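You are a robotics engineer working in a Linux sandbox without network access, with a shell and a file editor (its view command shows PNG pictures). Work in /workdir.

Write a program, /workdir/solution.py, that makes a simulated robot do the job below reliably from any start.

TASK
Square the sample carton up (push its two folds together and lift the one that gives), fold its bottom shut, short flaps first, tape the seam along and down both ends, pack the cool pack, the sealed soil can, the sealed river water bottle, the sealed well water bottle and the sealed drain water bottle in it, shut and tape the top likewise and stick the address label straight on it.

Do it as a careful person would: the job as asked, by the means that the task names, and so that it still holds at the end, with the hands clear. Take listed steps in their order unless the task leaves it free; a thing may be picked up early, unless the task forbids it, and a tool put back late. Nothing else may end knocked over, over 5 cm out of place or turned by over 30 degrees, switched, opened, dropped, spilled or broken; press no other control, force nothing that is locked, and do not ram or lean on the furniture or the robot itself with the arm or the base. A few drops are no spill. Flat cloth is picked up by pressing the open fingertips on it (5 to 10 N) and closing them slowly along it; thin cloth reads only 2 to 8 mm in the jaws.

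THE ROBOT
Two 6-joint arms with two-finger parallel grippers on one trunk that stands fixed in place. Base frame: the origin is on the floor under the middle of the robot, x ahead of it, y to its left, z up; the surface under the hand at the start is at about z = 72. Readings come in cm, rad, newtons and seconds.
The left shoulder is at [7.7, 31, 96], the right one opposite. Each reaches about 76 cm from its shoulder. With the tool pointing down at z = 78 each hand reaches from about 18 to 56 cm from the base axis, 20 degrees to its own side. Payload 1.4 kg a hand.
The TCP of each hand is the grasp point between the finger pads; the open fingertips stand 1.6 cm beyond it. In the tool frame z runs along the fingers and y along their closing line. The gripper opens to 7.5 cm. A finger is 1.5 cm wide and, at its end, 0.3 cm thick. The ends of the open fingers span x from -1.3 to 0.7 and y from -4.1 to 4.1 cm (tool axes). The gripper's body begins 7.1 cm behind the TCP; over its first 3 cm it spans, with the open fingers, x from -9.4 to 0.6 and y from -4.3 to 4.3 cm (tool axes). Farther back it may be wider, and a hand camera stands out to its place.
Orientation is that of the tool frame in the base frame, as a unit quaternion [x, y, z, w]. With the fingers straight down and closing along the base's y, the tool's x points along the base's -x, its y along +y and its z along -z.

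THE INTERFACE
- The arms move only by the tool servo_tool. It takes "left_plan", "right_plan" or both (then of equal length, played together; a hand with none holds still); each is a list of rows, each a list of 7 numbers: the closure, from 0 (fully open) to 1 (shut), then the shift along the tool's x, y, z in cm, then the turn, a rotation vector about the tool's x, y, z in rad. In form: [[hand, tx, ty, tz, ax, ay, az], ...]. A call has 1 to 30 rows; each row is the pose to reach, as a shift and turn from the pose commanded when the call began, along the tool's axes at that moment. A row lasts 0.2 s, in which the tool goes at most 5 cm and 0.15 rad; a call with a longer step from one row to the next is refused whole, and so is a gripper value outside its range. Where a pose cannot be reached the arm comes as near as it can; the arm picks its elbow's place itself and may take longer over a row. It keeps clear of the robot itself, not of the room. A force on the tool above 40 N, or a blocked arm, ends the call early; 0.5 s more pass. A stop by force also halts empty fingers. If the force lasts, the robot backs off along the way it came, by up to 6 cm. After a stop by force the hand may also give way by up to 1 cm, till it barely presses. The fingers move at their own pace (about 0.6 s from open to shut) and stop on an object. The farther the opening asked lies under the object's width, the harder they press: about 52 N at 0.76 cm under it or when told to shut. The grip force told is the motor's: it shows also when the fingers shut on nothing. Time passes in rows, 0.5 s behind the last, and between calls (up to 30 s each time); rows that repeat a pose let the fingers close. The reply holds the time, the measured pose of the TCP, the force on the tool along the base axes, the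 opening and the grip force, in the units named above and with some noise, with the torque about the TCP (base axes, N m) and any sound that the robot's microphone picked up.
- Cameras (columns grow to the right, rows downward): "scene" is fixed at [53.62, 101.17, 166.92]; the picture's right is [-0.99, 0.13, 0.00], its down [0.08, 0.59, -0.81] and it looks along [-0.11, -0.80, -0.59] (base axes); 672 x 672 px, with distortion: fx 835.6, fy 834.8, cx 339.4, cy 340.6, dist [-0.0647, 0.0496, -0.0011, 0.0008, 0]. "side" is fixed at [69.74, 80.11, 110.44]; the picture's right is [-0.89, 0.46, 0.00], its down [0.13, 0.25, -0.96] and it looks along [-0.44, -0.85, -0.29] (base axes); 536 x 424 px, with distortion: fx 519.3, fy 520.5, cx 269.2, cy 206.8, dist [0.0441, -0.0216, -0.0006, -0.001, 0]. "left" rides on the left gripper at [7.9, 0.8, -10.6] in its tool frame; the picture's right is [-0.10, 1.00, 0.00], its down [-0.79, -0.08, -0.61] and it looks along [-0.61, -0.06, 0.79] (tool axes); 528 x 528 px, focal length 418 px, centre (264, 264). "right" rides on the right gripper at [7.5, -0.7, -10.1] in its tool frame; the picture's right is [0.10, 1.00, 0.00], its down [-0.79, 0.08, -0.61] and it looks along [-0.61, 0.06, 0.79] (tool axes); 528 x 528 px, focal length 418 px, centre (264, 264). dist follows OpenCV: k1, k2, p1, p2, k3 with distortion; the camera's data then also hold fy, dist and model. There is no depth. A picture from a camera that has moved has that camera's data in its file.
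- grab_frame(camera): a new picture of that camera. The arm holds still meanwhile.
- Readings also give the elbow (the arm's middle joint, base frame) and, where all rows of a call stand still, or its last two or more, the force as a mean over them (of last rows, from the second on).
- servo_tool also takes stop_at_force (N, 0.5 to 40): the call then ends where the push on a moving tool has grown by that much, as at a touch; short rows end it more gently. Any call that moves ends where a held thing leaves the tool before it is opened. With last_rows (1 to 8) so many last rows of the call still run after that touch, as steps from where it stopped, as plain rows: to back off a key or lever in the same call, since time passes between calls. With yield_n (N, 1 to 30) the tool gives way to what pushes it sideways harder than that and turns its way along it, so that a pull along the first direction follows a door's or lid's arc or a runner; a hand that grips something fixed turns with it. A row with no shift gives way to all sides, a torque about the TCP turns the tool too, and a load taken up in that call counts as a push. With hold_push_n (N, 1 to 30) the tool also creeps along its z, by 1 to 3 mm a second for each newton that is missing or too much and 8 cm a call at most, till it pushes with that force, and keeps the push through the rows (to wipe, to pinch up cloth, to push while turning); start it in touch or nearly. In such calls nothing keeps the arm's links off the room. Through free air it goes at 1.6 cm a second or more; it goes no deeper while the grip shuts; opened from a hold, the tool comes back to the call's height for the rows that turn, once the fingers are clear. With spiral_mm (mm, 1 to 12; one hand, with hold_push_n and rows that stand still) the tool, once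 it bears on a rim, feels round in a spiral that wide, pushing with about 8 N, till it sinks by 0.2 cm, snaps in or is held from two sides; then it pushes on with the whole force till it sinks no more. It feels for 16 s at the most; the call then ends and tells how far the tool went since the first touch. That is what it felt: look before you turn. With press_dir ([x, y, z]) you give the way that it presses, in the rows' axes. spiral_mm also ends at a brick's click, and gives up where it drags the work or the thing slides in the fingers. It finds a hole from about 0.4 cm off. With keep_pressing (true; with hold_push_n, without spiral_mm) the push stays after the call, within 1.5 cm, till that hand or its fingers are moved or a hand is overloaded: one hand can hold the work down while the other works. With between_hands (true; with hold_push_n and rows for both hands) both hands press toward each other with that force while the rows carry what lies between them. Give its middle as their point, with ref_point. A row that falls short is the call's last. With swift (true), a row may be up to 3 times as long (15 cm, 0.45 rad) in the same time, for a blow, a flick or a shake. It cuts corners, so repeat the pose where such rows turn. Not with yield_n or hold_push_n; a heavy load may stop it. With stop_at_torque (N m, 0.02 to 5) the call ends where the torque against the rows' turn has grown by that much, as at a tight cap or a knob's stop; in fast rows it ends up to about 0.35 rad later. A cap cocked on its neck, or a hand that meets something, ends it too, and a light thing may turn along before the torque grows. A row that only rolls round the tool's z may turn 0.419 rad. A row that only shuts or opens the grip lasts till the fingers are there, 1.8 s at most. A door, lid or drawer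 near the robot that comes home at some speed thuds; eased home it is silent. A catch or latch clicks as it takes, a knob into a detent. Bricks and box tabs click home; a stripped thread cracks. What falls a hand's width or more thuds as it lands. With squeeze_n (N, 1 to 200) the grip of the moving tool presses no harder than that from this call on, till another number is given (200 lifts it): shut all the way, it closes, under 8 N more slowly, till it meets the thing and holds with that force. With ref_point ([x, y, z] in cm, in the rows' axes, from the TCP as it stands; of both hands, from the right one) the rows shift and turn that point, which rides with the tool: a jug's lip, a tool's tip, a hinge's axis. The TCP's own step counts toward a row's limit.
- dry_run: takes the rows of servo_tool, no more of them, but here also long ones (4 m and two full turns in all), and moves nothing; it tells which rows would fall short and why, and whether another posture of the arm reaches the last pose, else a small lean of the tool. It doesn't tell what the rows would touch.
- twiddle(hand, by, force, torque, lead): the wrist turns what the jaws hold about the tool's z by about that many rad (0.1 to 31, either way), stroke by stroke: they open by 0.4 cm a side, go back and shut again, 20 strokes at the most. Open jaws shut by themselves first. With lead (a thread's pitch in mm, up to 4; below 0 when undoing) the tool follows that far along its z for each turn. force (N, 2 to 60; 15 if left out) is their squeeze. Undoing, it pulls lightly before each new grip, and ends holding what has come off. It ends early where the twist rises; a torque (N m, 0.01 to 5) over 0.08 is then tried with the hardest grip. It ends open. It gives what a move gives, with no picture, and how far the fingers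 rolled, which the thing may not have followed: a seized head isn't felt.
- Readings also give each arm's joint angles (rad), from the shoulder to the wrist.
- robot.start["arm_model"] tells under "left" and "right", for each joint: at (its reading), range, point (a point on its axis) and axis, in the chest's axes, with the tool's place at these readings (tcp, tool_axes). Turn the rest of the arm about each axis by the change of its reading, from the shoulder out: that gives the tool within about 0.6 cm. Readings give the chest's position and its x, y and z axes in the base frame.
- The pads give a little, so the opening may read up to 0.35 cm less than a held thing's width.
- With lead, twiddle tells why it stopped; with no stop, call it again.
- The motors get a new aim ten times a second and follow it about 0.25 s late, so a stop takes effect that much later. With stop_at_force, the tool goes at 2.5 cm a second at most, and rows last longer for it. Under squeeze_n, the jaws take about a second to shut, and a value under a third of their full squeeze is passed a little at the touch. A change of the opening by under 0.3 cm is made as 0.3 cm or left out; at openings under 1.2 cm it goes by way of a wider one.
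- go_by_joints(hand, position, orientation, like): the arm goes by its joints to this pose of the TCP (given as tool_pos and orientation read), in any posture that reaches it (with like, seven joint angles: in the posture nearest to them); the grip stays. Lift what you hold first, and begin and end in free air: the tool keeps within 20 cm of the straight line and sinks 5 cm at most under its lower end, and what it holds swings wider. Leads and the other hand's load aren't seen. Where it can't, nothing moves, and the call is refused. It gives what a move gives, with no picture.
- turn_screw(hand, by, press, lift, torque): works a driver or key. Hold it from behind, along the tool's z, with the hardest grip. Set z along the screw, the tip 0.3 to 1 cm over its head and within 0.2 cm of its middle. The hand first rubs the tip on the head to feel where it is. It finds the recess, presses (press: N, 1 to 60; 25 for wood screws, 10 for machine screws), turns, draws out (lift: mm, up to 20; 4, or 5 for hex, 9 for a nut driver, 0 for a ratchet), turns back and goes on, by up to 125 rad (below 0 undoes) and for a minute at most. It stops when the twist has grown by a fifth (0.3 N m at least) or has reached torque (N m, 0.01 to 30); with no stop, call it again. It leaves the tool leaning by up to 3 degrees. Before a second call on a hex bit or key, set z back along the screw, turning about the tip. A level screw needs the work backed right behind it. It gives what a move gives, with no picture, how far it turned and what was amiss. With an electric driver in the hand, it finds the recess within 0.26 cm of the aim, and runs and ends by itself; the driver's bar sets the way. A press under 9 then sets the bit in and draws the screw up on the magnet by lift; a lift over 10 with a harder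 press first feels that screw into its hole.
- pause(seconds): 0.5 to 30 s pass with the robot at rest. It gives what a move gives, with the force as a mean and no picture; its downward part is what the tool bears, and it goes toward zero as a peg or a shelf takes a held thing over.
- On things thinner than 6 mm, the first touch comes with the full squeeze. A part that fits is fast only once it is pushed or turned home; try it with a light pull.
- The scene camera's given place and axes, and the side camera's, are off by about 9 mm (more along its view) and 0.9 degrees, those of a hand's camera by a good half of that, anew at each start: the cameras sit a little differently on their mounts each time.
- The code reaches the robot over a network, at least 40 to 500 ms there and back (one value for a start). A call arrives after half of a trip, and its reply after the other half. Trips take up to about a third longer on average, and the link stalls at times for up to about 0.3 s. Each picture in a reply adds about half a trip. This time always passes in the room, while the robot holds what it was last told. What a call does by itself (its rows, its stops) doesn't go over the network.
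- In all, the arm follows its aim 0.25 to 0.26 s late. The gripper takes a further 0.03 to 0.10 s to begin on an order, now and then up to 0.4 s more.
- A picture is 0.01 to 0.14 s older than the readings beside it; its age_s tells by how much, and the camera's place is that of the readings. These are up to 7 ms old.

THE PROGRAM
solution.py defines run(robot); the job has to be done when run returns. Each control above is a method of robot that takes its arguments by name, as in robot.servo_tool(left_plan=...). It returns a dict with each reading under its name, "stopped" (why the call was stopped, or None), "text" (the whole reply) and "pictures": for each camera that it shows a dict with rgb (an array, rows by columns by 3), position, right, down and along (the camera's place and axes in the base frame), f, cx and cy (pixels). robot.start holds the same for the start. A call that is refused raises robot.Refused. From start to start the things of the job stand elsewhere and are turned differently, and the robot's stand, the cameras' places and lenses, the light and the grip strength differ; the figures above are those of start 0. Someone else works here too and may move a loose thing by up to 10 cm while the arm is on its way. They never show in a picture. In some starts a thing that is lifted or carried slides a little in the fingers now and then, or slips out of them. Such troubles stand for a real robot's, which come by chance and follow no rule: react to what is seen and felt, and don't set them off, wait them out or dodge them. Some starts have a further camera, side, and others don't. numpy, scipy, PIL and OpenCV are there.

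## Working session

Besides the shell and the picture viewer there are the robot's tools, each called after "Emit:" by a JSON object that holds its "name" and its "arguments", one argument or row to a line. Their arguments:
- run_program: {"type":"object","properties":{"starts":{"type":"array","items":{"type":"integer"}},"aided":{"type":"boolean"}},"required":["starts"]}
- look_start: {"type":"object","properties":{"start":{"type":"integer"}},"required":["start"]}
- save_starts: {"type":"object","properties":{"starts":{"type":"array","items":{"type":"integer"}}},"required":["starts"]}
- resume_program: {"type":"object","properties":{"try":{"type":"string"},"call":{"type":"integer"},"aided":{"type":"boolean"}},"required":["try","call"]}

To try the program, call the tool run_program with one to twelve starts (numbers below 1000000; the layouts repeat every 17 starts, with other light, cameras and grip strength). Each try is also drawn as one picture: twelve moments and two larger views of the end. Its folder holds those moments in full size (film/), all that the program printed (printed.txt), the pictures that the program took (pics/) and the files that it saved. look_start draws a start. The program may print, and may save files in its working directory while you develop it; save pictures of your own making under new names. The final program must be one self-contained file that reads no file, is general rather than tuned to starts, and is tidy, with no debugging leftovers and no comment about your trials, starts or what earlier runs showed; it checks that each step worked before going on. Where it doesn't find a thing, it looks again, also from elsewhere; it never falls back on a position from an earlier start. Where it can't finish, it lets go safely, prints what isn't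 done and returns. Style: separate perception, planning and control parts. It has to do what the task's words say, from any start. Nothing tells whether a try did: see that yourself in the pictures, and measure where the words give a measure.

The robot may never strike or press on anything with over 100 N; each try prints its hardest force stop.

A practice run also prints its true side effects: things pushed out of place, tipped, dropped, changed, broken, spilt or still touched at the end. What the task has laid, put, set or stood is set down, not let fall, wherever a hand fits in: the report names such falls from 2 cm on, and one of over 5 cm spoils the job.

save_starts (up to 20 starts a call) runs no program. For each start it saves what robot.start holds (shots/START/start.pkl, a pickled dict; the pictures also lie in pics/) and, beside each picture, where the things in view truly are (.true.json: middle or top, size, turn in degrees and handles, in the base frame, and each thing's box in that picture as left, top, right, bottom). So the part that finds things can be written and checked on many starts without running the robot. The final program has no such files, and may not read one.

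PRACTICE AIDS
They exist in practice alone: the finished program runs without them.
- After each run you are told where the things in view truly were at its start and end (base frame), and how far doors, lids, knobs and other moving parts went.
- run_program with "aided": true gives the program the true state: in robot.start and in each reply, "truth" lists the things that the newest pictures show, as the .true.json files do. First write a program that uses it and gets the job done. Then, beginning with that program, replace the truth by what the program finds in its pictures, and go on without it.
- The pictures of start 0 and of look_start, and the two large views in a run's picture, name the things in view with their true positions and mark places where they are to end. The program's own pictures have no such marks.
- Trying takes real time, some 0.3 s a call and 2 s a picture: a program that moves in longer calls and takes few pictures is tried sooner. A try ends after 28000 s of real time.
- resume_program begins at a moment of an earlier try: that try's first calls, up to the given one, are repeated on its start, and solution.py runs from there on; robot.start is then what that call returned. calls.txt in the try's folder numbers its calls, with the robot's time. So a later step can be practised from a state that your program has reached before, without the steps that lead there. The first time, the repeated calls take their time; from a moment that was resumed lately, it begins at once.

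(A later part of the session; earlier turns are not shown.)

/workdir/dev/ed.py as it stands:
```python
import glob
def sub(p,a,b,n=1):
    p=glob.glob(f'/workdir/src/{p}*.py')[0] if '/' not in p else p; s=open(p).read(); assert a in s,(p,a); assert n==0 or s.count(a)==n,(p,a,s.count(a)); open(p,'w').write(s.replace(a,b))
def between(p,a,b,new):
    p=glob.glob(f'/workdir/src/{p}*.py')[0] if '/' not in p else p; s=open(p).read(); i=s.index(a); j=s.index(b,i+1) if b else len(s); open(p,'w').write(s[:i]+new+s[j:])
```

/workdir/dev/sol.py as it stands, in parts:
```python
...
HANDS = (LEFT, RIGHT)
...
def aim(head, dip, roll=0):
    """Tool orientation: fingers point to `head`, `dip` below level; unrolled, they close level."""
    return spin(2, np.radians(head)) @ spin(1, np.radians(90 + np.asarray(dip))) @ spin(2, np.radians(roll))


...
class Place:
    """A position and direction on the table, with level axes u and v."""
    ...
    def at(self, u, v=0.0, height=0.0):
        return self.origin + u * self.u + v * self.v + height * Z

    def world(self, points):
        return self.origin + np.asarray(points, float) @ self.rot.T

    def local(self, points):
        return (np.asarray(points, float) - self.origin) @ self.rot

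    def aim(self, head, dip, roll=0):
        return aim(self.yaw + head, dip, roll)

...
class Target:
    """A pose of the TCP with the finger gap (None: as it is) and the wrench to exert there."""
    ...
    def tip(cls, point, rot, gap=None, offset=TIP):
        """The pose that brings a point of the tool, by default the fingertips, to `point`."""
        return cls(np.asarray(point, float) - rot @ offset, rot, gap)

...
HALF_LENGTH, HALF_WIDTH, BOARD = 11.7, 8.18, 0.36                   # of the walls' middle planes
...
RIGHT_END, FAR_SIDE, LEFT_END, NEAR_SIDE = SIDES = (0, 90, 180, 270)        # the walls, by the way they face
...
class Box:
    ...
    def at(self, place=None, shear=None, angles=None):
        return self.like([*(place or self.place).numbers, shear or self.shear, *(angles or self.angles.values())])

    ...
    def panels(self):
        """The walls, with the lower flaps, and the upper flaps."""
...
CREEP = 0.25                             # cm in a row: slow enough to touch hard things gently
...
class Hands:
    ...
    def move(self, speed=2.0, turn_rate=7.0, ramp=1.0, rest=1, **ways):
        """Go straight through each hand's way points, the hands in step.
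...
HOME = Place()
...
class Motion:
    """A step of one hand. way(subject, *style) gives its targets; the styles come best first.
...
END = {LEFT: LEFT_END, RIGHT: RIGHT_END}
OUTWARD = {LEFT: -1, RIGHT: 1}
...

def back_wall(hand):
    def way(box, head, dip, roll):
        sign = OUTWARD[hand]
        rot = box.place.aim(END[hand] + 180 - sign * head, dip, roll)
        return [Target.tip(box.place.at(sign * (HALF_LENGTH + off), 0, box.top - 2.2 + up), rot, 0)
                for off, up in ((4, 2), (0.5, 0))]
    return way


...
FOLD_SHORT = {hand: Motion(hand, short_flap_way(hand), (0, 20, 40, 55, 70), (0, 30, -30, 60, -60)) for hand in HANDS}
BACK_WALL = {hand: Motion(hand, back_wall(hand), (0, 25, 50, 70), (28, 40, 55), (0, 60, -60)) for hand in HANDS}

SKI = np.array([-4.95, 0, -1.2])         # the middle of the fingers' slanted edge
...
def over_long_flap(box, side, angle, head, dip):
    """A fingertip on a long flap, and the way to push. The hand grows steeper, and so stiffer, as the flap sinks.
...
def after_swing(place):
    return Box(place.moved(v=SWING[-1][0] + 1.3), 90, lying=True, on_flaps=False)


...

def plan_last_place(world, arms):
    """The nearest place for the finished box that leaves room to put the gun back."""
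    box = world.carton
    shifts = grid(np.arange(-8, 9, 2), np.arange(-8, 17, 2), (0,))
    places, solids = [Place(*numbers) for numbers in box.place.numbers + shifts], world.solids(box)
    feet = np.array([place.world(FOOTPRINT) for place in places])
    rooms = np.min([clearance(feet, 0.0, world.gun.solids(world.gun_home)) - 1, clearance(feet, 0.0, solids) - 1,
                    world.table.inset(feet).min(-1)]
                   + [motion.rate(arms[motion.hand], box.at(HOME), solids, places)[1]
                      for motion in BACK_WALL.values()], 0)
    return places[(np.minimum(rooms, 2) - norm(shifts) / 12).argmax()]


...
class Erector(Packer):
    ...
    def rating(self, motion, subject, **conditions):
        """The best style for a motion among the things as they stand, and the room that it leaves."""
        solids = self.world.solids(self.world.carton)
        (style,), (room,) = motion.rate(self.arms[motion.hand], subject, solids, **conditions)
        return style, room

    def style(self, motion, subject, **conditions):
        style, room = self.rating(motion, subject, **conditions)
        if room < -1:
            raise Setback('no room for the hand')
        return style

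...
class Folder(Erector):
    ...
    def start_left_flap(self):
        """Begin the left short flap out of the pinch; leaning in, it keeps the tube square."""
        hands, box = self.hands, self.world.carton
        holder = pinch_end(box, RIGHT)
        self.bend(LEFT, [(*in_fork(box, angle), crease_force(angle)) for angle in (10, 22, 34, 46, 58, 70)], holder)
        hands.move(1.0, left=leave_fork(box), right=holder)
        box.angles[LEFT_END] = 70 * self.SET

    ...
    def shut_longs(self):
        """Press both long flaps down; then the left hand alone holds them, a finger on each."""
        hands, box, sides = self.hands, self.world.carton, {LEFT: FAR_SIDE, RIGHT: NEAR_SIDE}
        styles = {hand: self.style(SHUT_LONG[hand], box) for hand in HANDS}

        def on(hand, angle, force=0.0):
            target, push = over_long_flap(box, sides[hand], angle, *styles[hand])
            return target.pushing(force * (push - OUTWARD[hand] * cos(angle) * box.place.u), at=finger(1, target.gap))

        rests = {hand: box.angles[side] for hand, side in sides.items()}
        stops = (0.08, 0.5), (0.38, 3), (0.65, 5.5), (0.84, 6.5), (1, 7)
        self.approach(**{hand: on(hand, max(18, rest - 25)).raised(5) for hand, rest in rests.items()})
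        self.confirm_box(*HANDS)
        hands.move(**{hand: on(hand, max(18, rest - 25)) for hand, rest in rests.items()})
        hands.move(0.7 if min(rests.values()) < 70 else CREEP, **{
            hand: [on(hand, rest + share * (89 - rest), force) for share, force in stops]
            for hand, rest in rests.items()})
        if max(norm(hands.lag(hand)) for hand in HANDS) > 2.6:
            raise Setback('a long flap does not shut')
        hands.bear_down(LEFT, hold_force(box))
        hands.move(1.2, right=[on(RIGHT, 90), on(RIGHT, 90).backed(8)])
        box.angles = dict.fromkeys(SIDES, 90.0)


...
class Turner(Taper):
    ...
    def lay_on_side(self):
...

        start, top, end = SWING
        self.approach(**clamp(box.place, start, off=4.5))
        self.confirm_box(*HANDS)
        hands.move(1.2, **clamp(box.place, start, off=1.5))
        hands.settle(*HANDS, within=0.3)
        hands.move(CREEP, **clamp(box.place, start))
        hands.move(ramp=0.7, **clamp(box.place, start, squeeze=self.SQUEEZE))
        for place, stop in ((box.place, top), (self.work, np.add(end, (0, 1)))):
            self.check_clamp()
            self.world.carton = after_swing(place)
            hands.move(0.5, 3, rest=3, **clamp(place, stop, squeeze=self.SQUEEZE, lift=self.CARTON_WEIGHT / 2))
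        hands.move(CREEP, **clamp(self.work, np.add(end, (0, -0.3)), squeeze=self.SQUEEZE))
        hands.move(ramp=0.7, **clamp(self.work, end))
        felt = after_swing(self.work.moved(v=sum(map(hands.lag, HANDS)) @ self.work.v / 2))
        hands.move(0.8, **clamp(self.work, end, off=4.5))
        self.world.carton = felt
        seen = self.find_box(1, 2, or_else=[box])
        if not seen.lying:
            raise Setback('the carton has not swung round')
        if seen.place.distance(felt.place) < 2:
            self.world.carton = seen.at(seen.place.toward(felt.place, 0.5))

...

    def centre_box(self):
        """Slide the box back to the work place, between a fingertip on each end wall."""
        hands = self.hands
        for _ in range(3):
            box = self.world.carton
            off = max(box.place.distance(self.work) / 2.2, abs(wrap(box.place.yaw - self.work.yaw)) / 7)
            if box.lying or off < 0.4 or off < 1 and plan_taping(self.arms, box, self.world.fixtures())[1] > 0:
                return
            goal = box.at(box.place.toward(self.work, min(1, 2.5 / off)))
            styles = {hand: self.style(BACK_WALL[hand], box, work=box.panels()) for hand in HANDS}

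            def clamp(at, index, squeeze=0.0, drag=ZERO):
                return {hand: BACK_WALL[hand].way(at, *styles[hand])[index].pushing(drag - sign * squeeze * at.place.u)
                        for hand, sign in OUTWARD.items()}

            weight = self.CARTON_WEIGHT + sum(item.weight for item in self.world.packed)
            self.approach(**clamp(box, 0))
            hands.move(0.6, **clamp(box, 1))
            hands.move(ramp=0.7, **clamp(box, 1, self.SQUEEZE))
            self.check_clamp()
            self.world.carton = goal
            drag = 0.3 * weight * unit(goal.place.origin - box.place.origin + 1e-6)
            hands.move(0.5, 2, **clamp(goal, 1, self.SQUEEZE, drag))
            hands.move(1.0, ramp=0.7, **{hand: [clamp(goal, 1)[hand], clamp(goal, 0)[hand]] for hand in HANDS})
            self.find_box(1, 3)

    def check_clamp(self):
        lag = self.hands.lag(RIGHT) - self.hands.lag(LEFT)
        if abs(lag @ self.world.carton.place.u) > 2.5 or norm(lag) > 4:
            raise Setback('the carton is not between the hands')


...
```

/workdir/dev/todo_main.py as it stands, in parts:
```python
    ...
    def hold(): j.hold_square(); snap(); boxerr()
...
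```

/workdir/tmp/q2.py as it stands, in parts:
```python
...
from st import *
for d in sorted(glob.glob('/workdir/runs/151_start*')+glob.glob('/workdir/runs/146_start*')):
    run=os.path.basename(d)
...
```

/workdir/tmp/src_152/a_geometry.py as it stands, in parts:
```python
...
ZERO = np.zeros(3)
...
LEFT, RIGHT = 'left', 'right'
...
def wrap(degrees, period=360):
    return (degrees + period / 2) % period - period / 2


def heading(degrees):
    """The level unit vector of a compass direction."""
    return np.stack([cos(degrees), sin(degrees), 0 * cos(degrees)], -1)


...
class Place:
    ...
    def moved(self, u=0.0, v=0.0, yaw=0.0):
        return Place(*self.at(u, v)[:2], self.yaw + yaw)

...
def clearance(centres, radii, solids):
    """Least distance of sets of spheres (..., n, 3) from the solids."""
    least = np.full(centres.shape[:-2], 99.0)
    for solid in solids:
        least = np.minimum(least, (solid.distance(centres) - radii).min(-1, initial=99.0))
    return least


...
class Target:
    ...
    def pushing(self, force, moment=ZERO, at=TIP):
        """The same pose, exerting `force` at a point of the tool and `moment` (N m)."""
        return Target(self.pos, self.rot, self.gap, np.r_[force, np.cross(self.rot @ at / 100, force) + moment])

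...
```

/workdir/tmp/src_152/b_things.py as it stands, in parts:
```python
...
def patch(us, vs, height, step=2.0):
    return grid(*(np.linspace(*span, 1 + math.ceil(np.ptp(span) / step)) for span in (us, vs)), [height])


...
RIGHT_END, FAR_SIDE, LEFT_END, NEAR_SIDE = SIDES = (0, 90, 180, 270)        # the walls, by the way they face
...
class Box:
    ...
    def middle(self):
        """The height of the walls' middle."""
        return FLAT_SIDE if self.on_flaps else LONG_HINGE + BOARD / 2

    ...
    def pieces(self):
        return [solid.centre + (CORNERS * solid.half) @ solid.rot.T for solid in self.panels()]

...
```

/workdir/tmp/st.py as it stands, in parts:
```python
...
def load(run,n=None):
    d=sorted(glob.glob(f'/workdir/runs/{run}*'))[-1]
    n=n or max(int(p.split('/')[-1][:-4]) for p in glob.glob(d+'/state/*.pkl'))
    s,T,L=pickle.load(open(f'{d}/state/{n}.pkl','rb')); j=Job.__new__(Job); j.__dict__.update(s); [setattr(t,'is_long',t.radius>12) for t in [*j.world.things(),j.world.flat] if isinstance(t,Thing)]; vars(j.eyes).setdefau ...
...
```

```bash
cd /workdir; dev/show find_box withdraw; sed -n 655,680p runs/152_start159*/calls.txt | cut -c1-170; cat > tmp/q3.py <<'EOF'
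import sys; sys.path.insert(0,'/workdir/tmp')
from st import *
j,T=load('151_start142',660)
def far_wall(hand):
    def way(box, head, dip, roll):
        sign = OUTWARD[hand]
        rot = box.place.aim(90*sign + sign*head, dip, roll)
        return [Target.tip(box.place.at(-sign*7.5, -sign * (HALF_WIDTH + off), box.top - 3 + up), rot, 0) for off, up in ((4, 2), (0.5, 0))]
    return way
print(OUTWARD, END, HALF_WIDTH, HALF_LENGTH)
for x,y in ((42.5,-15),(45,-18),(40,-12)):
 for yaw in (-35,-28,-20,-10,5):
  box=j.world.carton.at(Place(x,y,yaw))
  j.world.carton=box
  print(x,y,'yaw',yaw,end=' ')
  for hand in HANDS:
    a=j.rating(BACK_WALL[hand],box,work=box.panels())
    wide=Motion(hand, back_wall(hand), (-25,0,25,50,70,85), (28,40,55,70), (0,30,60,-60))
    b=j.rating(wide,box,work=box.panels())
    c=j.rating(Motion(hand, far_wall(hand), (0,30,-30,60,-60), (40,55,70), (0,60,-60)),box,work=box.panels())
    print('|',hand,'%.1f'%a[1],b[0],'%.1f'%b[1],c[0],'%.1f'%c[1],end=' ')
  print()
EOF
python3 tmp/q3.py
```

```text
# j_worker.py
    def withdraw(self, hand):
        """Open a pinch and draw the hand back from whatever it touches; a load is only lifted clear."""
        hands, arm, loaded = self.hands, self.arms[hand], self.hands.loads[hand].weight
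        if not loaded:
            with suppress(Stopped):
                hands.grip(hand, min(FULL_GAP, max(hands.targets[hand].gap, hands.gap(hand) + 1.6)))
        solids = self.world.solids(*[self.world.gun] * (loaded > 1), *self.world.items * (loaded > 0))
        for back, up in ((0 if loaded else 4.5, 0), (0, 6), (0, 6), (0, 6)):
            if room_left(arm, hands.joints(hand), hands.gap(hand), solids, held=hands.loads[hand].spheres) > 2.5:
                return
            goal = hands.targets[hand].backed(back).raised(up)
            if ease(arm, goal.pos[None], goal.rot[None], goal.gap, [], other=hands.spheres(OTHER[hand]))[0] > -1:
                with suppress(Setback):
                    hands.move(1.0, **{hand: goal})
# j_worker.py
    def find_box(self, shear=6, flaps=10, hands=HANDS, or_else=()):
        """Measure the opened carton anew; its shear and its flaps may have changed by about so much."""
        world = self.world
        for pictures in self.views_of(world.carton, (36, 50), hands):
            box, quality = self.locate([world.carton, *or_else], pictures, [3, 3, 8, shear] + [flaps] * 4)
            if quality > 0.55:
                world.carton, self.last_seen = box, box.at()
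                return box
        raise Setback('the carton is not to be seen as expected')
655 1572.5 s grab_frame
656 1572.8 s grab_frame
657 1574.7 s servo_tool
658 1578.5 s servo_tool
659 1581.1 s servo_tool
660 1582.6 s servo_tool
661 1584.5 s servo_tool
662 1586.6 s servo_tool
663 1588.8 s servo_tool
664 1590.3 s servo_tool
665 1592.2 s servo_tool
666 1594.3 s servo_tool
667 1596.4 s servo_tool
668 1601.3 s servo_tool
669 1607.5 s servo_tool
670 1607.7 s grab_frame
671 1611.1 s servo_tool
672 1611.3 s grab_frame
673 1612.1 s grab_frame
674 1613.3 s servo_tool
675 1614.6 s servo_tool
676 1616.0 s servo_tool
677 1619.1 s servo_tool
678 1619.3 s grab_frame
679 1623.7 s servo_tool
680 1624.0 s grab_frame
{'left': -1, 'right': 1} {'left': 180, 'right': 0} 8.18 11.7
42.5 -15 yaw -35 | left 1.6 (-25, 28, 30) 3.0 (-30, 40, -60) -9.4 | right 1.7 (85, 70, 60) 2.1 (-30, 55, 60) 0.3 
42.5 -15 yaw -28 | left 0.4 (-25, 55, 60) 2.3 (-30, 40, -60) -2.2 | right 1.4 (85, 70, 60) 2.1 (0, 40, 0) 1.8 
42.5 -15 yaw -20 | left -0.6 (-25, 55, 60) 1.9 (-30, 40, -60) 4.4 | right -4.7 (85, 70, 30) 0.0 (0, 40, 0) 2.2 
42.5 -15 yaw -10 | left -1.3 (-25, 55, 60) 1.2 (-30, 40, -60) 4.4 | right -10.4 (85, 70, 30) -3.8 (0, 40, 60) 3.2 
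42.5 -15 yaw 5 | left -2.4 (-25, 55, 60) 0.8 (0, 40, 60) 3.2 | right -17.4 (85, 70, 30) -8.2 (0, 40, 60) 3.2 
45 -18 yaw -35 | left 2.9 (-25, 28, 0) 3.6 (-30, 40, -60) -16.3 | right -0.4 (85, 70, 30) 1.7 (0, 40, 0) 2.0 
45 -18 yaw -28 | left 2.7 (-25, 28, 30) 3.8 (-30, 40, -60) -9.0 | right -5.1 (85, 70, 30) -1.3 (-30, 55, 60) 2.4 
45 -18 yaw -20 | left 1.4 (-25, 55, 60) 3.2 (-30, 40, -60) -1.1 | right -10.2 (85, 70, 30) -4.5 (0, 40, 60) 3.1 
45 -18 yaw -10 | left -0.5 (-25, 55, 60) 3.1 (-30, 40, -60) 4.4 | right -15.6 (85, 70, 30) -8.1 (0, 40, 60) 3.2 
45 -18 yaw 5 | left -1.4 (-25, 55, 60) 2.7 (0, 40, 60) 3.2 | right -21.9 (85, 70, 30) -12.0 (0, 40, 60) 3.2 
40 -12 yaw -35 | left 0.2 (-25, 55, 60) 1.8 (-30, 40, -60) -2.7 | right 2.1 (70, 70, 60) 2.3 (-30, 55, 60) -1.0 
40 -12 yaw -28 | left -1.2 (-25, 55, 60) 1.2 (-30, 40, -60) 4.4 | right 2.1 (70, 70, 60) 2.3 (-30, 55, 60) -0.2 
40 -12 yaw -20 | left -2.1 (-25, 55, 60) 0.5 (-30, 40, -60) 4.4 | right 1.0 (85, 70, 60) 2.1 (0, 40, 0) 1.9 
40 -12 yaw -10 | left -2.2 (-25, 55, 60) -0.1 (0, 40, -60) 3.2 | right -5.6 (85, 70, 30) 0.1 (0, 40, 0) 2.2 
40 -12 yaw 5 | left -2.3 (-25, 55, 60) -0.3 (0, 40, 60) 3.2 | right -13.2 (85, 70, 30) -4.9 (0, 40, 60) 3.2 
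```

```bash
cd /workdir/dev; python3 - <<'EOF'
from ed import *
sub('f_','''def back_wall(hand):
    def way(box, head, dip, roll):
        sign = OUTWARD[hand]
        rot = box.place.aim(END[hand] + 180 - sign * head, dip, roll)
        return [Target.tip(box.place.at(sign * (HALF_LENGTH + off), 0, box.top - 2.2 + up), rot, 0)
                for off, up in ((4, 2), (0.5, 0))]
    return way
''','''def back_wall(hand, side, distance):
    """The fingertips against the wall that lies at this side of the box, so far from its middle."""
    def way(box, head, dip, roll):
        rot = box.place.aim(side + 180 - OUTWARD[hand] * head, dip, roll)
        return [Target.tip(box.place.moved(yaw=side).at(distance + off, 0, box.top - 2.2 + up), rot, 0)
                for off, up in ((4, 2), (0.5, 0))]
    return Motion(hand, way, (0, 25, 50, 70), (28, 40, 55), (0, 60, -60))
''')
sub('f_','''BACK_WALL = {hand: Motion(hand, back_wall(hand), (0, 25, 50, 70), (28, 40, 55), (0, 60, -60)) for hand in HANDS}
''','''BACK_WALL = {hand: back_wall(hand, END[hand], HALF_LENGTH) for hand in HANDS}
BACK_LONG_WALL = {hand: back_wall(hand, LONG_SIDE[hand], HALF_WIDTH) for hand in HANDS}
''')
sub('m_','''        hands, box, sides = self.hands, self.world.carton, {LEFT: FAR_SIDE, RIGHT: NEAR_SIDE}
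''','''        hands, box = self.hands, self.world.carton
''')
sub('m_','over_long_flap(box, sides[hand], angle','over_long_flap(box, LONG_SIDE[hand], angle')
sub('m_','for hand, side in sides.items()}','for hand, side in LONG_SIDE.items()}')
sub('o_','''        """Slide the box back to the work place, between a fingertip on each end wall."""
        hands = self.hands
        for _ in range(3):''','''        """Slide the box back to the work place between two fingertips."""
        hands = self.hands
        for _ in range(4):''')
sub('o_','''            styles = {hand: self.style(BACK_WALL[hand], box, work=box.panels()) for hand in HANDS}

            def clamp(at, index, squeeze=0.0, drag=ZERO):
                return {hand: BACK_WALL[hand].way(at, *styles[hand])[index].pushing(drag - sign * squeeze * at.place.u)
                        for hand, sign in OUTWARD.items()}
''','''            walls, motions = self.walls_to_hold(box)
            styles = {hand: self.style(motions[hand], box, work=box.panels()) for hand in HANDS}

            def clamp(at, index, squeeze=0.0, drag=ZERO):
                return {hand: motions[hand].way(at, *styles[hand])[index]
                        .pushing(drag - squeeze * heading(at.place.yaw + side)) for hand, side in walls.items()}
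''')
sub('o_','''    def centre_box(self):''','''    def walls_to_hold(self, box):
        """The end walls, or the long ones if the box stands so askew that only those are within reach."""
        def room(hold):
            return min(0, *(self.rating(motion, box, work=box.panels())[1] for motion in hold[1].values()))

        askew = abs(wrap(box.place.yaw - self.work.yaw)) > 12
        return max([(END, BACK_WALL)] + [(LONG_SIDE, BACK_LONG_WALL)] * askew, key=room)

    def centre_box(self):''')
sub('o_','''        for place, stop in ((box.place, top), (self.work, np.add(end, (0, 1)))):
            self.check_clamp()
''','''        lifting, landing = box.place, plan_landing(self.world, self.work)
        if landing is not self.work:
            self.check_clamp()
            lifting, self.world.carton = landing, box.at(landing)
            hands.move(0.5, 3, rest=2, **clamp(landing, start, squeeze=self.SQUEEZE))
        for place, stop in ((lifting, top), (landing, np.add(end, (0, 1)))):
            self.check_clamp()
''')
sub('o_','''        hands.move(CREEP, **clamp(self.work, np.add(end, (0, -0.3)), squeeze=self.SQUEEZE))
        hands.move(ramp=0.7, **clamp(self.work, end))
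        felt = after_swing(self.work.moved(v=sum(map(hands.lag, HANDS)) @ self.work.v / 2))
        hands.move(0.8, **clamp(self.work, end, off=4.5))
''','''        hands.move(CREEP, **clamp(landing, np.add(end, (0, -0.3)), squeeze=self.SQUEEZE))
        hands.move(ramp=0.7, **clamp(landing, end))
        felt = after_swing(landing.moved(v=sum(map(hands.lag, HANDS)) @ landing.v / 2))
        hands.move(0.8, **clamp(landing, end, off=4.5))
''')
sub('g_layout','''def plan_last_place(world, arms):''','''def plan_landing(world, work):
    """Where to swing the box over: at the work place, or short of it where its far edge would catch on something."""
    solids, far_edge = world.solids(world.carton), patch((-11, 11), (8, 14), 7.5, 1.0)
    places = [work] + [work.moved(v=-short) for short in (2, 3, 4)]
    rooms = [min(1.0, clearance(place.world(far_edge), 0.0, solids),
                 1 + clearance(np.vstack(after_swing(place).pieces()), 0.0, solids)) for place in places]
    return places[np.argmax(rooms)]


def plan_last_place(world, arms):''')
EOF
grep -n "^END\b\|^END =\|FAR_SIDE.*=\|^OUTWARD" ../src/*.py | head; grep -n "def pieces" -A14 ../src/b_things.py; grep -n "def moved" -A6 ../src/a_geometry.py; grep -n "def solids" -A6 ../src/*.py | cut -d- -f3- | head -90; grep -n "def clearance" -A12 ../src/*.py
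```

```text
../src/b_things.py:210:RIGHT_END, FAR_SIDE, LEFT_END, NEAR_SIDE = SIDES = (0, 90, 180, 270)        # the walls, by the way they face
../src/f_motions.py:141:END = {LEFT: LEFT_END, RIGHT: RIGHT_END}
../src/f_motions.py:142:OUTWARD = {LEFT: -1, RIGHT: 1}
../src/f_motions.py:246:ROLL_FIRST = Motion(LEFT, roll_long(FAR_SIDE), (12, 20, 28, 38), awkward=lambda dip: dip > 20)   # spares the near flap
271:    def pieces(self):
272-        return [solid.centre + (CORNERS * solid.half) @ solid.rot.T for solid in self.panels()]
273-
274-    def solids(self):
275-        corners = self.place.local(np.vstack(self.pieces()))
276-        return [Solid.on(self.place, *np.c_[corners.min(0), corners.max(0)])]
277-
278-    def on_flap(self, side, angle, radius, along=0.0, proud=0.0):
279-        """A point on an upper flap at this angle, and the way that folds the flap further."""
280-        out = heading(self.place.yaw + side)
281-        half, hinge = (HALF_WIDTH, LONG_HINGE) if side % 180 else (HALF_LENGTH, SHORT_HINGE)
282-        push = -cos(angle) * out - sin(angle) * Z
283-        return (self.place.at(0, 0, self.middle + hinge) + half * out + along * np.cross(Z, out)
284-                + radius * (cos(angle) * Z - sin(angle) * out) - proud * push), push
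285-
126:    def moved(self, u=0.0, v=0.0, yaw=0.0):
127-        return Place(*self.at(u, v)[:2], self.yaw + yaw)
128-
129-    def toward(self, other, share):
130-        step = other.numbers - self.numbers
131-        return Place(*(self.numbers + share * np.array([step[0], step[1], wrap(step[2])])))
132-
../src/b_things.py:49:    def solids(self, place=None):
        return [Solid.on(place or self.place, *block) for block in self.blocks]

    def forms(self):
        """The thing in each of the ways in which it may rest on the table."""
        return [self]


../src/b_things.py:148:    def solids(self, place=None):
        place, slope = place or self.place, self.HEIGHT / cos(self.LEAN) / 2
        rot = place.rot @ spin(0, math.radians(-self.LEAN))
        face = Solid(place.at(0, -self.FOOT) + rot @ [0, 0.3, slope], [self.WIDTH, 0.3, slope], rot)
        return super().solids(place) + [face]



../src/b_things.py:274:    def solids(self):
        corners = self.place.local(np.vstack(self.pieces()))
        return [Solid.on(self.place, *np.c_[corners.min(0), corners.max(0)])]

    def on_flap(self, side, angle, radius, along=0.0, proud=0.0):
        """A point on an upper flap at this angle, and the way that folds the flap further."""
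        out = heading(self.place.yaw + side)

../src/e_planning.py:40:    def solids(self, *without):
        """All obstacles but these things. Until the leaflet is found, all space at its height is one."""
        if self.leaflet.place is None:
            return [Solid([60, 0, TABLE_Z], [200, 200, Leaflet.HEIGHT + 1])]
        return self.table.surroundings() + [solid for thing in self.things() if thing.place is not None
                                            and thing not in without for solid in thing.solids()]

../src/a_geometry.py:161:def clearance(centres, radii, solids):
../src/a_geometry.py-162-    """Least distance of sets of spheres (..., n, 3) from the solids."""
../src/a_geometry.py-163-    least = np.full(centres.shape[:-2], 99.0)
../src/a_geometry.py-164-    for solid in solids:
../src/a_geometry.py-165-        least = np.minimum(least, (solid.distance(centres) - radii).min(-1, initial=99.0))
../src/a_geometry.py-166-    return least
../src/a_geometry.py-167-
../src/a_geometry.py-168-
../src/a_geometry.py-169-def separation(centres, radii, other_centres, other_radii):
../src/a_geometry.py-170-    """Least distance between two sets of spheres."""
../src/a_geometry.py-171-    squares = ((centres ** 2).sum(-1)[..., :, None] + (other_centres ** 2).sum(-1)[..., None, :]
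../src/a_geometry.py-172-               - 2 * centres @ np.swapaxes(other_centres, -1, -2))
../src/a_geometry.py-173-    return (np.sqrt(np.maximum(squares, 0)) - radii[:, None] - other_radii).min((-1, -2))
```

```bash
cd /workdir/dev; python3 - <<'EOF'
from ed import *
sub('f_','''END = {LEFT: LEFT_END, RIGHT: RIGHT_END}
''','''END = {LEFT: LEFT_END, RIGHT: RIGHT_END}
LONG_SIDE = {LEFT: FAR_SIDE, RIGHT: NEAR_SIDE}
''')
sub('g_layout','''    solids, far_edge = world.solids(world.carton), patch((-11, 11), (8, 14), 7.5, 1.0)
    places = [work] + [work.moved(v=-short) for short in (2, 3, 4)]
    rooms = [min(1.0, clearance(place.world(far_edge), 0.0, solids),
                 1 + clearance(np.vstack(after_swing(place).pieces()), 0.0, solids)) for place in places]
    return places[np.argmax(rooms)]
''','''    swept = np.vstack([patch((-11, 11), (8, 14), 7.5, 1.0), patch((-11, 11), (-10, 0), 3.0, 1.0)])
    places = [work] + [work.moved(v=-short) for short in (2, 3, 4)]
    rooms = clearance(np.array([place.world(swept) for place in places]), 0.0, world.solids(world.carton))
    return places[np.minimum(rooms, 1.0).argmax()]
''')
EOF
./build >/dev/null; cd ..; cat > tmp/q4.py <<'EOF'
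import sys; sys.path.insert(0,'/workdir/tmp')
from st import *
c=HOME.local(np.vstack(after_swing(HOME).pieces())); print('lying extent',c.min(0),c.max(0))
for d in sorted(glob.glob('/workdir/runs/151_start*')+glob.glob('/workdir/runs/146_start*')):
    run=os.path.basename(d)
    cps=sorted(int(p.split('/')[-1][:-4]) for p in glob.glob(d+'/state/*.pkl'))
    for cp in cps:
        j,T=load(run,cp)
        if j.steps_done==7: break
    else: continue
    n=int(run.split('start')[1].split('_')[0])
    l=plan_landing(j.world,j.work)
    swept = patch((-11, 11), (-10, 0), 3.0, 1.0)
    print(run[:12],'L%-2d'%(n%17),cp,j.work.local(l.origin)[:2], 'box',j.work.local(j.world.carton.place.origin)[:2], 'near %.1f'%clearance(l.world(swept),0.0,j.world.solids(j.world.carton)))
j,T=load('151_start142',660)
for x,y in ((42.5,-15),(45,-18),(40,-12),(40,-20)):
 for yaw in (-100,-75,-45,-35,-28,-20,-10,5):
  box=j.world.carton.at(Place(x,y,yaw))
  j.world.carton=box
  walls,m=j.walls_to_hold(box)
  print(x,y,yaw,'ends' if walls is END else 'LONG',[(s,round(float(r),1)) for s,r in (j.rating(m[h],box,work=box.panels()) for h in HANDS)])
EOF
python3 tmp/q4.py
```

```text
lying extent [-11.9 -10.6   0. ] [11.9  7.8 16.7]
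146_start119 L0  334 [0. 0.] box [ 1.  -0.8] near 12.6
146_start120 L1  346 [-0. -3.] box [ 0.4 -0.7] near 9.7
146_start121 L2  331 [0. 0.] box [ 0.4 -1.4] near 15.1
146_start122 L3  397 [-0. -4.] box [ 0.8 -1.2] near 3.7
146_start124 L5  406 [0. 0.] box [-0.5  0.2] near 10.7
146_start126 L7  300 [0. 0.] box [ 0.3 -1. ] near 8.3
146_start127 L8  364 [0. 0.] box [ 1.1 -1.6] near 10.5
146_start128 L9  287 [0. 0.] box [ 0.5 -0.1] near 8.1
146_start129 L10 380 [0. 0.] box [ 0.3 -0.1] near 7.2
146_start133 L14 344 [0. 0.] box [ 0.4 -0.8] near 12.6
146_start135 L16 320 [-0. -3.] box [ 1.5 -1. ] near 13.5
151_start137 L1  454 [-0. -3.] box [0.1 0.8] near 9.6
151_start139 L3  381 [-0. -3.] box [ 0.3 -1.1] near 8.1
151_start140 L4  338 [0. 0.] box [ 1.  -0.5] near 11.4
151_start142 L6  335 [0. 0.] box [0.7 0.9] near 11.5
151_start144 L8  358 [0. 0.] box [-0.2  0.6] near 9.0
151_start148 L12 344 [0. 0.] box [ 1.4 -1.3] near 7.2
151_start150 L14 353 [0. 0.] box [0.1 0.2] near 11.8
151_start151 L15 330 [0. 0.] box [ 1.  -0.4] near 12.0
151_start152 L16 349 [-0. -3.] box [-0.1 -1.1] near 12.5
151_start153 L0  409 [0. 0.] box [1.8 0.4] near 10.8
151_start154 L1  465 [-0. -4.] box [ 0.4 -0.5] near 9.5
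151_start155 L2  418 [0. 0.] box [1.6 1.3] near 11.2
42.5 -15 -100 ends [((0, 28, 0), 4.2), ((0, 40, 0), 3.1)]
42.5 -15 -75 ends [((0, 28, 0), 4.2), ((25, 55, 60), 3.1)]
42.5 -15 -45 ends [((0, 40, 60), 2.5), ((50, 55, 60), 2.5)]
42.5 -15 -35 ends [((25, 55, -60), 1.6), ((70, 40, 60), 1.7)]
42.5 -15 -28 ends [((0, 40, 60), 0.4), ((70, 40, 60), 1.4)]
42.5 -15 -20 LONG [((0, 28, 0), 3.9), ((0, 28, 0), 3.9)]
42.5 -15 -10 LONG [((0, 28, 0), 3.9), ((0, 28, 0), 3.8)]
42.5 -15 5 LONG [((0, 28, 0), 3.9), ((0, 40, 60), 3.3)]
45 -18 -100 ends [((0, 28, 0), 4.2), ((0, 40, 0), 3.1)]
45 -18 -75 ends [((0, 28, 0), 4.2), ((50, 40, 60), 3.4)]
45 -18 -45 ends [((0, 28, 60), 3.2), ((70, 55, 60), 1.6)]
45 -18 -35 LONG [((25, 28, 0), 3.1), ((0, 28, 0), 3.4)]
45 -18 -28 LONG [((25, 28, 0), 3.1), ((0, 28, 0), 3.6)]
45 -18 -20 LONG [((25, 28, 0), 3.1), ((0, 28, 60), 4.6)]
45 -18 -10 LONG [((0, 28, 0), 3.9), ((0, 40, 60), 3.3)]
45 -18 5 LONG [((0, 28, 0), 3.9), ((25, 28, 0), 3.1)]
40 -12 -100 ends [((0, 28, 0), 4.2), ((0, 28, 60), 4.4)]
40 -12 -75 ends [((0, 28, 0), 4.2), ((25, 28, 0), 3.5)]
40 -12 -45 ends [((0, 40, 60), 0.9), ((50, 40, 60), 3.4)]
40 -12 -35 ends [((25, 55, -60), 0.2), ((70, 28, 60), 2.1)]
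40 -12 -28 LONG [((0, 28, 0), 3.1), ((0, 28, 0), 3.2)]
40 -12 -20 LONG [((0, 28, 0), 3.9), ((0, 28, 0), 3.9)]
40 -12 -10 LONG [((0, 28, 0), 3.9), ((0, 28, 0), 3.9)]
40 -12 5 LONG [((0, 28, 0), 3.9), ((0, 28, 60), 3.6)]
40 -20 -100 ends [((0, 28, 0), 4.2), ((25, 28, 60), 3.5)]
40 -20 -75 ends [((0, 28, 0), 4.2), ((25, 55, 60), 3.1)]
40 -20 -45 ends [((0, 40, 60), 0.7), ((50, 55, 60), 2.5)]
40 -20 -35 ends [((25, 55, -60), 0.0), ((70, 55, 60), 1.6)]
40 -20 -28 LONG [((25, 28, 0), 3.1), ((25, 55, 60), 3.0)]
40 -20 -20 LONG [((0, 28, 0), 3.9), ((0, 28, 60), 4.4)]
40 -20 -10 LONG [((0, 28, 0), 3.9), ((0, 40, 60), 3.3)]
40 -20 5 LONG [((0, 28, 0), 3.9), ((25, 40, 60), 4.6)]
```

```bash
cd /workdir; dev/build final; awk 'length>120' solution.py; python3 -m pyflakes solution.py 2>&1 | head; python3 -c "import solution; print('ok')"; cp solution.py tmp/solution_153.py; rm -rf tmp/src_153; cp -r src tmp/src_153; diff tmp/solution_152.py solution.py
```

```text
python3.13: No module named pyflakes
ok
1732a1733
> LONG_SIDE = {LEFT: FAR_SIDE, RIGHT: NEAR_SIDE}
1776c1777,1778
< def back_wall(hand):
---
> def back_wall(hand, side, distance):
>     """The fingertips against the wall that lies at this side of the box, so far from its middle."""
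1778,1780c1780,1781
<         sign = OUTWARD[hand]
<         rot = box.place.aim(END[hand] + 180 - sign * head, dip, roll)
<         return [Target.tip(box.place.at(sign * (HALF_LENGTH + off), 0, box.top - 2.2 + up), rot, 0)
---
>         rot = box.place.aim(side + 180 - OUTWARD[hand] * head, dip, roll)
>         return [Target.tip(box.place.moved(yaw=side).at(distance + off, 0, box.top - 2.2 + up), rot, 0)
1782c1783
<     return way
---
>     return Motion(hand, way, (0, 25, 50, 70), (28, 40, 55), (0, 60, -60))
1787c1788,1789
< BACK_WALL = {hand: Motion(hand, back_wall(hand), (0, 25, 50, 70), (28, 40, 55), (0, 60, -60)) for hand in HANDS}
---
> BACK_WALL = {hand: back_wall(hand, END[hand], HALF_LENGTH) for hand in HANDS}
> BACK_LONG_WALL = {hand: back_wall(hand, LONG_SIDE[hand], HALF_WIDTH) for hand in HANDS}
2199a2202,2209
> def plan_landing(world, work):
>     """Where to swing the box over: at the work place, or short of it where its far edge would catch on something."""
>     swept = np.vstack([patch((-11, 11), (8, 14), 7.5, 1.0), patch((-11, 11), (-10, 0), 3.0, 1.0)])
>     places = [work] + [work.moved(v=-short) for short in (2, 3, 4)]
>     rooms = clearance(np.array([place.world(swept) for place in places]), 0.0, world.solids(world.carton))
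>     return places[np.minimum(rooms, 1.0).argmax()]
> 
> 
3261c3271
<         hands, box, sides = self.hands, self.world.carton, {LEFT: FAR_SIDE, RIGHT: NEAR_SIDE}
---
>         hands, box = self.hands, self.world.carton
3265c3275
<             target, push = over_long_flap(box, sides[hand], angle, *styles[hand])
---
>             target, push = over_long_flap(box, LONG_SIDE[hand], angle, *styles[hand])
3268c3278
<         rests = {hand: box.angles[side] for hand, side in sides.items()}
---
>         rests = {hand: box.angles[side] for hand, side in LONG_SIDE.items()}
3529c3539,3544
<         for place, stop in ((box.place, top), (self.work, np.add(end, (0, 1)))):
---
>         lifting, landing = box.place, plan_landing(self.world, self.work)
>         if landing is not self.work:
>             self.check_clamp()
>             lifting, self.world.carton = landing, box.at(landing)
>             hands.move(0.5, 3, rest=2, **clamp(landing, start, squeeze=self.SQUEEZE))
>         for place, stop in ((lifting, top), (landing, np.add(end, (0, 1)))):
3533,3536c3548,3551
<         hands.move(CREEP, **clamp(self.work, np.add(end, (0, -0.3)), squeeze=self.SQUEEZE))
<         hands.move(ramp=0.7, **clamp(self.work, end))
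<         felt = after_swing(self.work.moved(v=sum(map(hands.lag, HANDS)) @ self.work.v / 2))
<         hands.move(0.8, **clamp(self.work, end, off=4.5))
---
>         hands.move(CREEP, **clamp(landing, np.add(end, (0, -0.3)), squeeze=self.SQUEEZE))
>         hands.move(ramp=0.7, **clamp(landing, end))
>         felt = after_swing(landing.moved(v=sum(map(hands.lag, HANDS)) @ landing.v / 2))
>         hands.move(0.8, **clamp(landing, end, off=4.5))
3560a3576,3583
>     def walls_to_hold(self, box):
>         """The end walls, or the long ones if the box stands so askew that only those are within reach."""
>         def room(hold):
>             return min(0, *(self.rating(motion, box, work=box.panels())[1] for motion in hold[1].values()))
> 
>         askew = abs(wrap(box.place.yaw - self.work.yaw)) > 12
>         return max([(END, BACK_WALL)] + [(LONG_SIDE, BACK_LONG_WALL)] * askew, key=room)
> 
3562c3585
<         """Slide the box back to the work place, between a fingertip on each end wall."""
---
>         """Slide the box back to the work place between two fingertips."""
3564c3587
<         for _ in range(3):
---
>         for _ in range(4):
3570c3593,3594
<             styles = {hand: self.style(BACK_WALL[hand], box, work=box.panels()) for hand in HANDS}
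---
>             walls, motions = self.walls_to_hold(box)
>             styles = {hand: self.style(motions[hand], box, work=box.panels()) for hand in HANDS}
3573,3574c3597,3598
<                 return {hand: BACK_WALL[hand].way(at, *styles[hand])[index].pushing(drag - sign * squeeze * at.place.u)
<                         for hand, sign in OUTWARD.items()}
---
>                 return {hand: motions[hand].way(at, *styles[hand])[index]
>                         .pushing(drag - squeeze * heading(at.place.yaw + side)) for hand, side in walls.items()}
```

Emit:
{"name": "run_program", "arguments": {
  "starts": [156,159,166,167,168,169,170,171,172,173,174,175],
  "aided": false
}}

```text
start 156: the program ran to its end; ended at 1906 s after 781 calls; force stops 0; side effects: none; picture: runs/153_start156/film.png
truly, at the start (base frame, cm): sample carton middle [24.7, -11.0, 72.2], turned -143.0 degrees; cool pack middle [38.9, 5.0, 73.2], turned 77.0 degrees; sample carton inside top [22.0, -7.4, 80.3], turned -143.0 degrees; sealed soil can middle [51.6, 17.6, 73.6], turned -55.0 degrees; sealed river water bottle middle [50.0, -3.5, 75.8], turned 24.0 degrees; sealed well water bottle middle [56.8, 5.3, 75.8], turned -70.0 degrees; sealed drain water bottle middle [64.6, 8.0, 75.8], turned -101.0 degrees; address label middle [56.8, -11.4, 79.5], turned -133.0 degrees; sample carton left top flap middle [32.7, -15.9, 72.8], turned to 0.0 degrees (shut 90.0, open 0.0); sample carton left wall middle [27.5, -8.9, 72.8], turned to 2.0 degrees (shut 90.0, open 0.0); sample carton front top flap middle [30.1, -18.3, 72.2], turned to 0.0 degrees (shut 90.0, open 0.0); sample carton left bottom flap middle [22.2, -1.9, 72.8], turned to 0.0 degrees (shut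 90.0, open 0.0); sample carton front bottom flap middle [19.2, -3.7, 72.2], turned to 0.0 degrees (shut 90.0, open 0.0); sample carton back top flap middle [17.3, -27.9, 73.1], turned to 0.0 degrees (shut 90.0, open 0.0); sample carton back wall middle [11.8, -20.6, 73.1], turned to 178.0 degrees (shut 90.0, open 0.0); sample carton back bottom flap middle [6.4, -13.3, 73.1], turned to 0.0 degrees (shut 90.0, open 0.0)
truly, at the end (base frame, cm): sample carton middle [44.7, -10.1, 77.2], turned -55.0 degrees; cool pack middle [38.4, -15.3, 73.9], turned -55.0 degrees; sample carton inside top [38.0, -14.8, 72.8], turned -55.0 degrees; sealed soil can middle [37.7, -14.8, 76.7], turned 28.0 degrees; sealed river water bottle middle [32.1, -7.3, 76.5], turned 52.0 degrees; sealed well water bottle middle [42.8, -23.0, 76.5], turned -40.0 degrees; sealed drain water bottle middle [33.2, -18.4, 76.1], turned 34.0 degrees; address label middle [40.7, -11.9, 82.5], turned -143.0 degrees; carton leaflet middle [28.0, -60.6, 85.3], turned -135.0 degrees; sample carton right top flap middle [42.4, -21.0, 81.9], turned to 90.0 degrees (shut 90.0, open 0.0); sample carton right wall middle [44.8, -24.4, 77.2], turned to 89.8 degrees (shut 90.0, open 0.0); sample carton back top flap middle [34.7, -17.2, 82.3], turned to 89.8 degrees (shut 90.0, open 0.0)
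truly, parts that move: sample carton left top flap turns from 90 (shut) to 0 (open) degrees: 0 at the start, 0 to 109.9 on the way, 90 at the end; sample carton left wall turns from 90 (shut) to 0 (open) degrees: 2 at the start, 2 to 120.9 on the way, 89.8 at the end; sample carton front top flap turns from 90 (shut) to 0 (open) degrees: 0 at the start, -33 to 90.3 on the way, 90.3 at the end; sample carton left bottom flap turns from 90 (shut) to 0 (open) degrees: 0 at the start, 0 to 133.6 on the way, 89.7 at the end; sample carton front bottom flap turns from 90 (shut) to 0 (open) degrees: 0 at the start, -4.4 to 90.3 on the way, 90 at the end; sample carton back top flap turns from 90 (shut) to 0 (open) degrees: 0 at the start, -1 to 90.3 on the way, 89.8 at the end; sample carton back wall turns from 90 (shut) to 0 (open) degrees: 178 at the start, 59.1 to 178 on the way, 90.2 at the end; sample carton back bottom flap turns from 90 (shut) to 0 (open) degrees: 0 at the start, -2.6 to 90.3 on the way, 90 at the end
Trying again: stopped in row 7 (right hand): the held thing left the tool; the commanded pose is now the measured one
Setback while trying to fold the long bottom flaps: a long flap jams against the short ones
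The carton is packed, taped and labelled.

start 159: the program did not end by itself; ended at 102 s after 43 calls; force stops 0; side effects: none; picture: runs/153_start159/film.png
truly, at the start (base frame, cm): sample carton middle [51.9, -13.0, 72.2], turned -142.0 degrees; cool pack middle [50.3, 12.7, 73.2], turned 96.0 degrees; sample carton inside top [49.2, -9.5, 80.3], turned -142.0 degrees; sealed soil can middle [62.2, 18.0, 73.6], turned 123.0 degrees; sealed river water bottle middle [63.3, 3.5, 75.8], turned 104.0 degrees; sealed well water bottle middle [73.2, 6.0, 75.8], turned 29.0 degrees; sealed drain water bottle middle [73.4, 21.7, 75.8], turned -78.0 degrees; address label middle [77.9, -6.7, 79.5], turned -158.0 degrees; sample carton back bottom flap middle [33.7, -15.8, 73.1], turned to 0.0 degrees (shut 90.0, open 0.0); sample carton back wall middle [39.4, -22.9, 73.1], turned to 178.0 degrees (shut 90.0, open 0.0); sample carton front bottom flap middle [46.3, -5.9, 72.2], turned to 0.0 degrees (shut 90.0, open 0.0); sample carton left bottom flap middle [49.3, -4.0, 72.8], turned to 0.0 degrees (shut 90.0, open 0.0); sample carton back top flap middle [45.1, -30.1, 73.1], turned to 0.0 degrees (shut 90.0, open 0.0); sample carton left wall middle [54.7, -10.8, 72.8], turned to 2.0 degrees (shut 90.0, open 0.0); sample carton front top flap middle [57.6, -20.2, 72.2], turned to 0.0 degrees (shut 90.0, open 0.0); sample carton left top flap middle [60.1, -17.7, 72.8], turned to 0.0 degrees (shut 90.0, open 0.0)
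truly, at the end (base frame, cm): sample carton middle [51.9, -13.0, 72.2], turned -142.0 degrees; cool pack middle [50.3, 12.7, 73.2], turned 96.0 degrees; sample carton inside top [49.2, -9.5, 80.3], turned -142.0 degrees; sealed soil can middle [62.2, 18.0, 73.6], turned 123.0 degrees; sealed river water bottle middle [63.3, 3.5, 75.8], turned 104.0 degrees; sealed well water bottle middle [73.2, 6.0, 75.8], turned 29.0 degrees; sealed drain water bottle middle [73.4, 21.7, 75.8], turned -78.0 degrees; address label middle [77.9, -6.7, 79.5], turned -158.0 degrees; carton leaflet middle [46.1, -56.6, 85.3], turned -138.0 degrees; red tape gun middle [18.8, -43.7, 74.9], turned -35.0 degrees
truly, parts that move: sample carton back bottom flap turns from 90 (shut) to 0 (open) degrees: 0 at the start, 0 to 0 on the way, 0 at the end; sample carton back wall turns from 90 (shut) to 0 (open) degrees: 178 at the start, 178 to 178 on the way, 178 at the end; sample carton front bottom flap turns from 90 (shut) to 0 (open) degrees: 0 at the start, 0 to 0 on the way, 0 at the end; sample carton left bottom flap turns from 90 (shut) to 0 (open) degrees: 0 at the start, 0 to 0 on the way, 0 at the end; sample carton back top flap turns from 90 (shut) to 0 (open) degrees: 0 at the start, 0 to 0 on the way, 0 at the end; sample carton left wall turns from 90 (shut) to 0 (open) degrees: 2 at the start, 2 to 2 on the way, 2 at the end; sample carton front top flap turns from 90 (shut) to 0 (open) degrees: 0 at the start, 0 to 0 on the way, 0 at the end; sample carton left top flap turns from 90 (shut) to 0 (open) degrees: 0 at the start, 0 to 0 on the way, 0 at the end

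start 166: the program ran to its end; ended at 1860 s after 811 calls; force stops 0; side effects: none; picture: runs/153_start166/film.png
truly, at the start (base frame, cm): sample carton middle [31.7, -10.8, 72.2], turned -141.0 degrees; cool pack middle [55.3, 1.4, 73.2], turned 131.0 degrees; sample carton inside top [28.9, -7.3, 80.3], turned -141.0 degrees; sealed soil can middle [67.9, 5.7, 73.6], turned -47.0 degrees; sealed river water bottle middle [56.0, 13.1, 75.8], turned 147.0 degrees; sealed well water bottle middle [43.2, 4.4, 75.8], turned 36.0 degrees; sealed drain water bottle middle [62.4, 9.9, 75.8], turned -55.0 degrees; address label middle [62.9, -14.1, 79.5], turned -115.0 degrees; sample carton front top flap middle [37.4, -17.9, 72.2], turned to 0.0 degrees (shut 90.0, open 0.0); sample carton left top flap middle [39.9, -15.4, 72.8], turned to 0.0 degrees (shut 90.0, open 0.0); sample carton left wall middle [34.5, -8.6, 72.8], turned to 2.0 degrees (shut 90.0, open 0.0); sample carton back top flap middle [25.0, -27.9, 73.1], turned to 0.0 degrees (shut 90.0, open 0.0); sample carton back wall middle [19.2, -20.8, 73.1], turned to 178.0 degrees (shut 90.0, open 0.0); sample carton left bottom flap middle [29.0, -1.8, 72.8], turned to 0.0 degrees (shut 90.0, open 0.0); sample carton front bottom flap middle [26.0, -3.7, 72.2], turned to 0.0 degrees (shut 90.0, open 0.0); sample carton back bottom flap middle [13.5, -13.7, 73.1], turned to 0.0 degrees (shut 90.0, open 0.0)
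truly, at the end (base frame, cm): sample carton middle [45.4, -11.8, 77.2], turned -60.0 degrees; cool pack middle [38.9, -15.9, 73.9], turned 121.0 degrees; sample carton inside top [38.3, -15.9, 72.8], turned -60.0 degrees; sealed soil can middle [38.5, -16.1, 76.7], turned 90.0 degrees; sealed river water bottle middle [33.6, -8.2, 76.5], turned 9.0 degrees; sealed well water bottle middle [42.8, -24.0, 76.5], turned 156.0 degrees; sealed drain water bottle middle [33.4, -19.3, 76.1], turned 38.0 degrees; address label middle [41.6, -14.1, 82.6], turned -148.0 degrees; carton leaflet middle [36.5, -59.3, 85.3], turned -137.0 degrees; sample carton right top flap middle [42.1, -22.5, 81.9], turned to 90.0 degrees (shut 90.0, open 0.0); sample carton right wall middle [44.2, -26.0, 77.2], turned to 89.8 degrees (shut 90.0, open 0.0)
truly, parts that move: sample carton front top flap turns from 90 (shut) to 0 (open) degrees: 0 at the start, -26.3 to 90.3 on the way, 90.3 at the end; sample carton left top flap turns from 90 (shut) to 0 (open) degrees: 0 at the start, -0.9 to 108.4 on the way, 90 at the end; sample carton left wall turns from 90 (shut) to 0 (open) degrees: 2 at the start, 2 to 115.1 on the way, 89.8 at the end; sample carton back top flap turns from 90 (shut) to 0 (open) degrees: 0 at the start, -1.4 to 90.3 on the way, 89.9 at the end; sample carton back wall turns from 90 (shut) to 0 (open) degrees: 178 at the start, 64.9 to 178 on the way, 90.2 at the end; sample carton left bottom flap turns from 90 (shut) to 0 (open) degrees: 0 at the start, 0 to 128.3 on the way, 89.7 at the end; sample carton front bottom flap turns from 90 (shut) to 0 (open) degrees: 0 at the start, -4.6 to 90.3 on the way, 90 at the end; sample carton back bottom flap turns from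 90 (shut) to 0 (open) degrees: 0 at the start, -5.9 to 90.3 on the way, 90 at the end
Setback while trying to fold the long bottom flaps: the carton is not to be seen as expected
Trying again: the soil can is not in the fingers
The carton is packed, taped and labelled.

start 167: the program ran to its end; ended at 1909 s after 827 calls; force stops 0; side effects: none; picture: runs/153_start167/film.png
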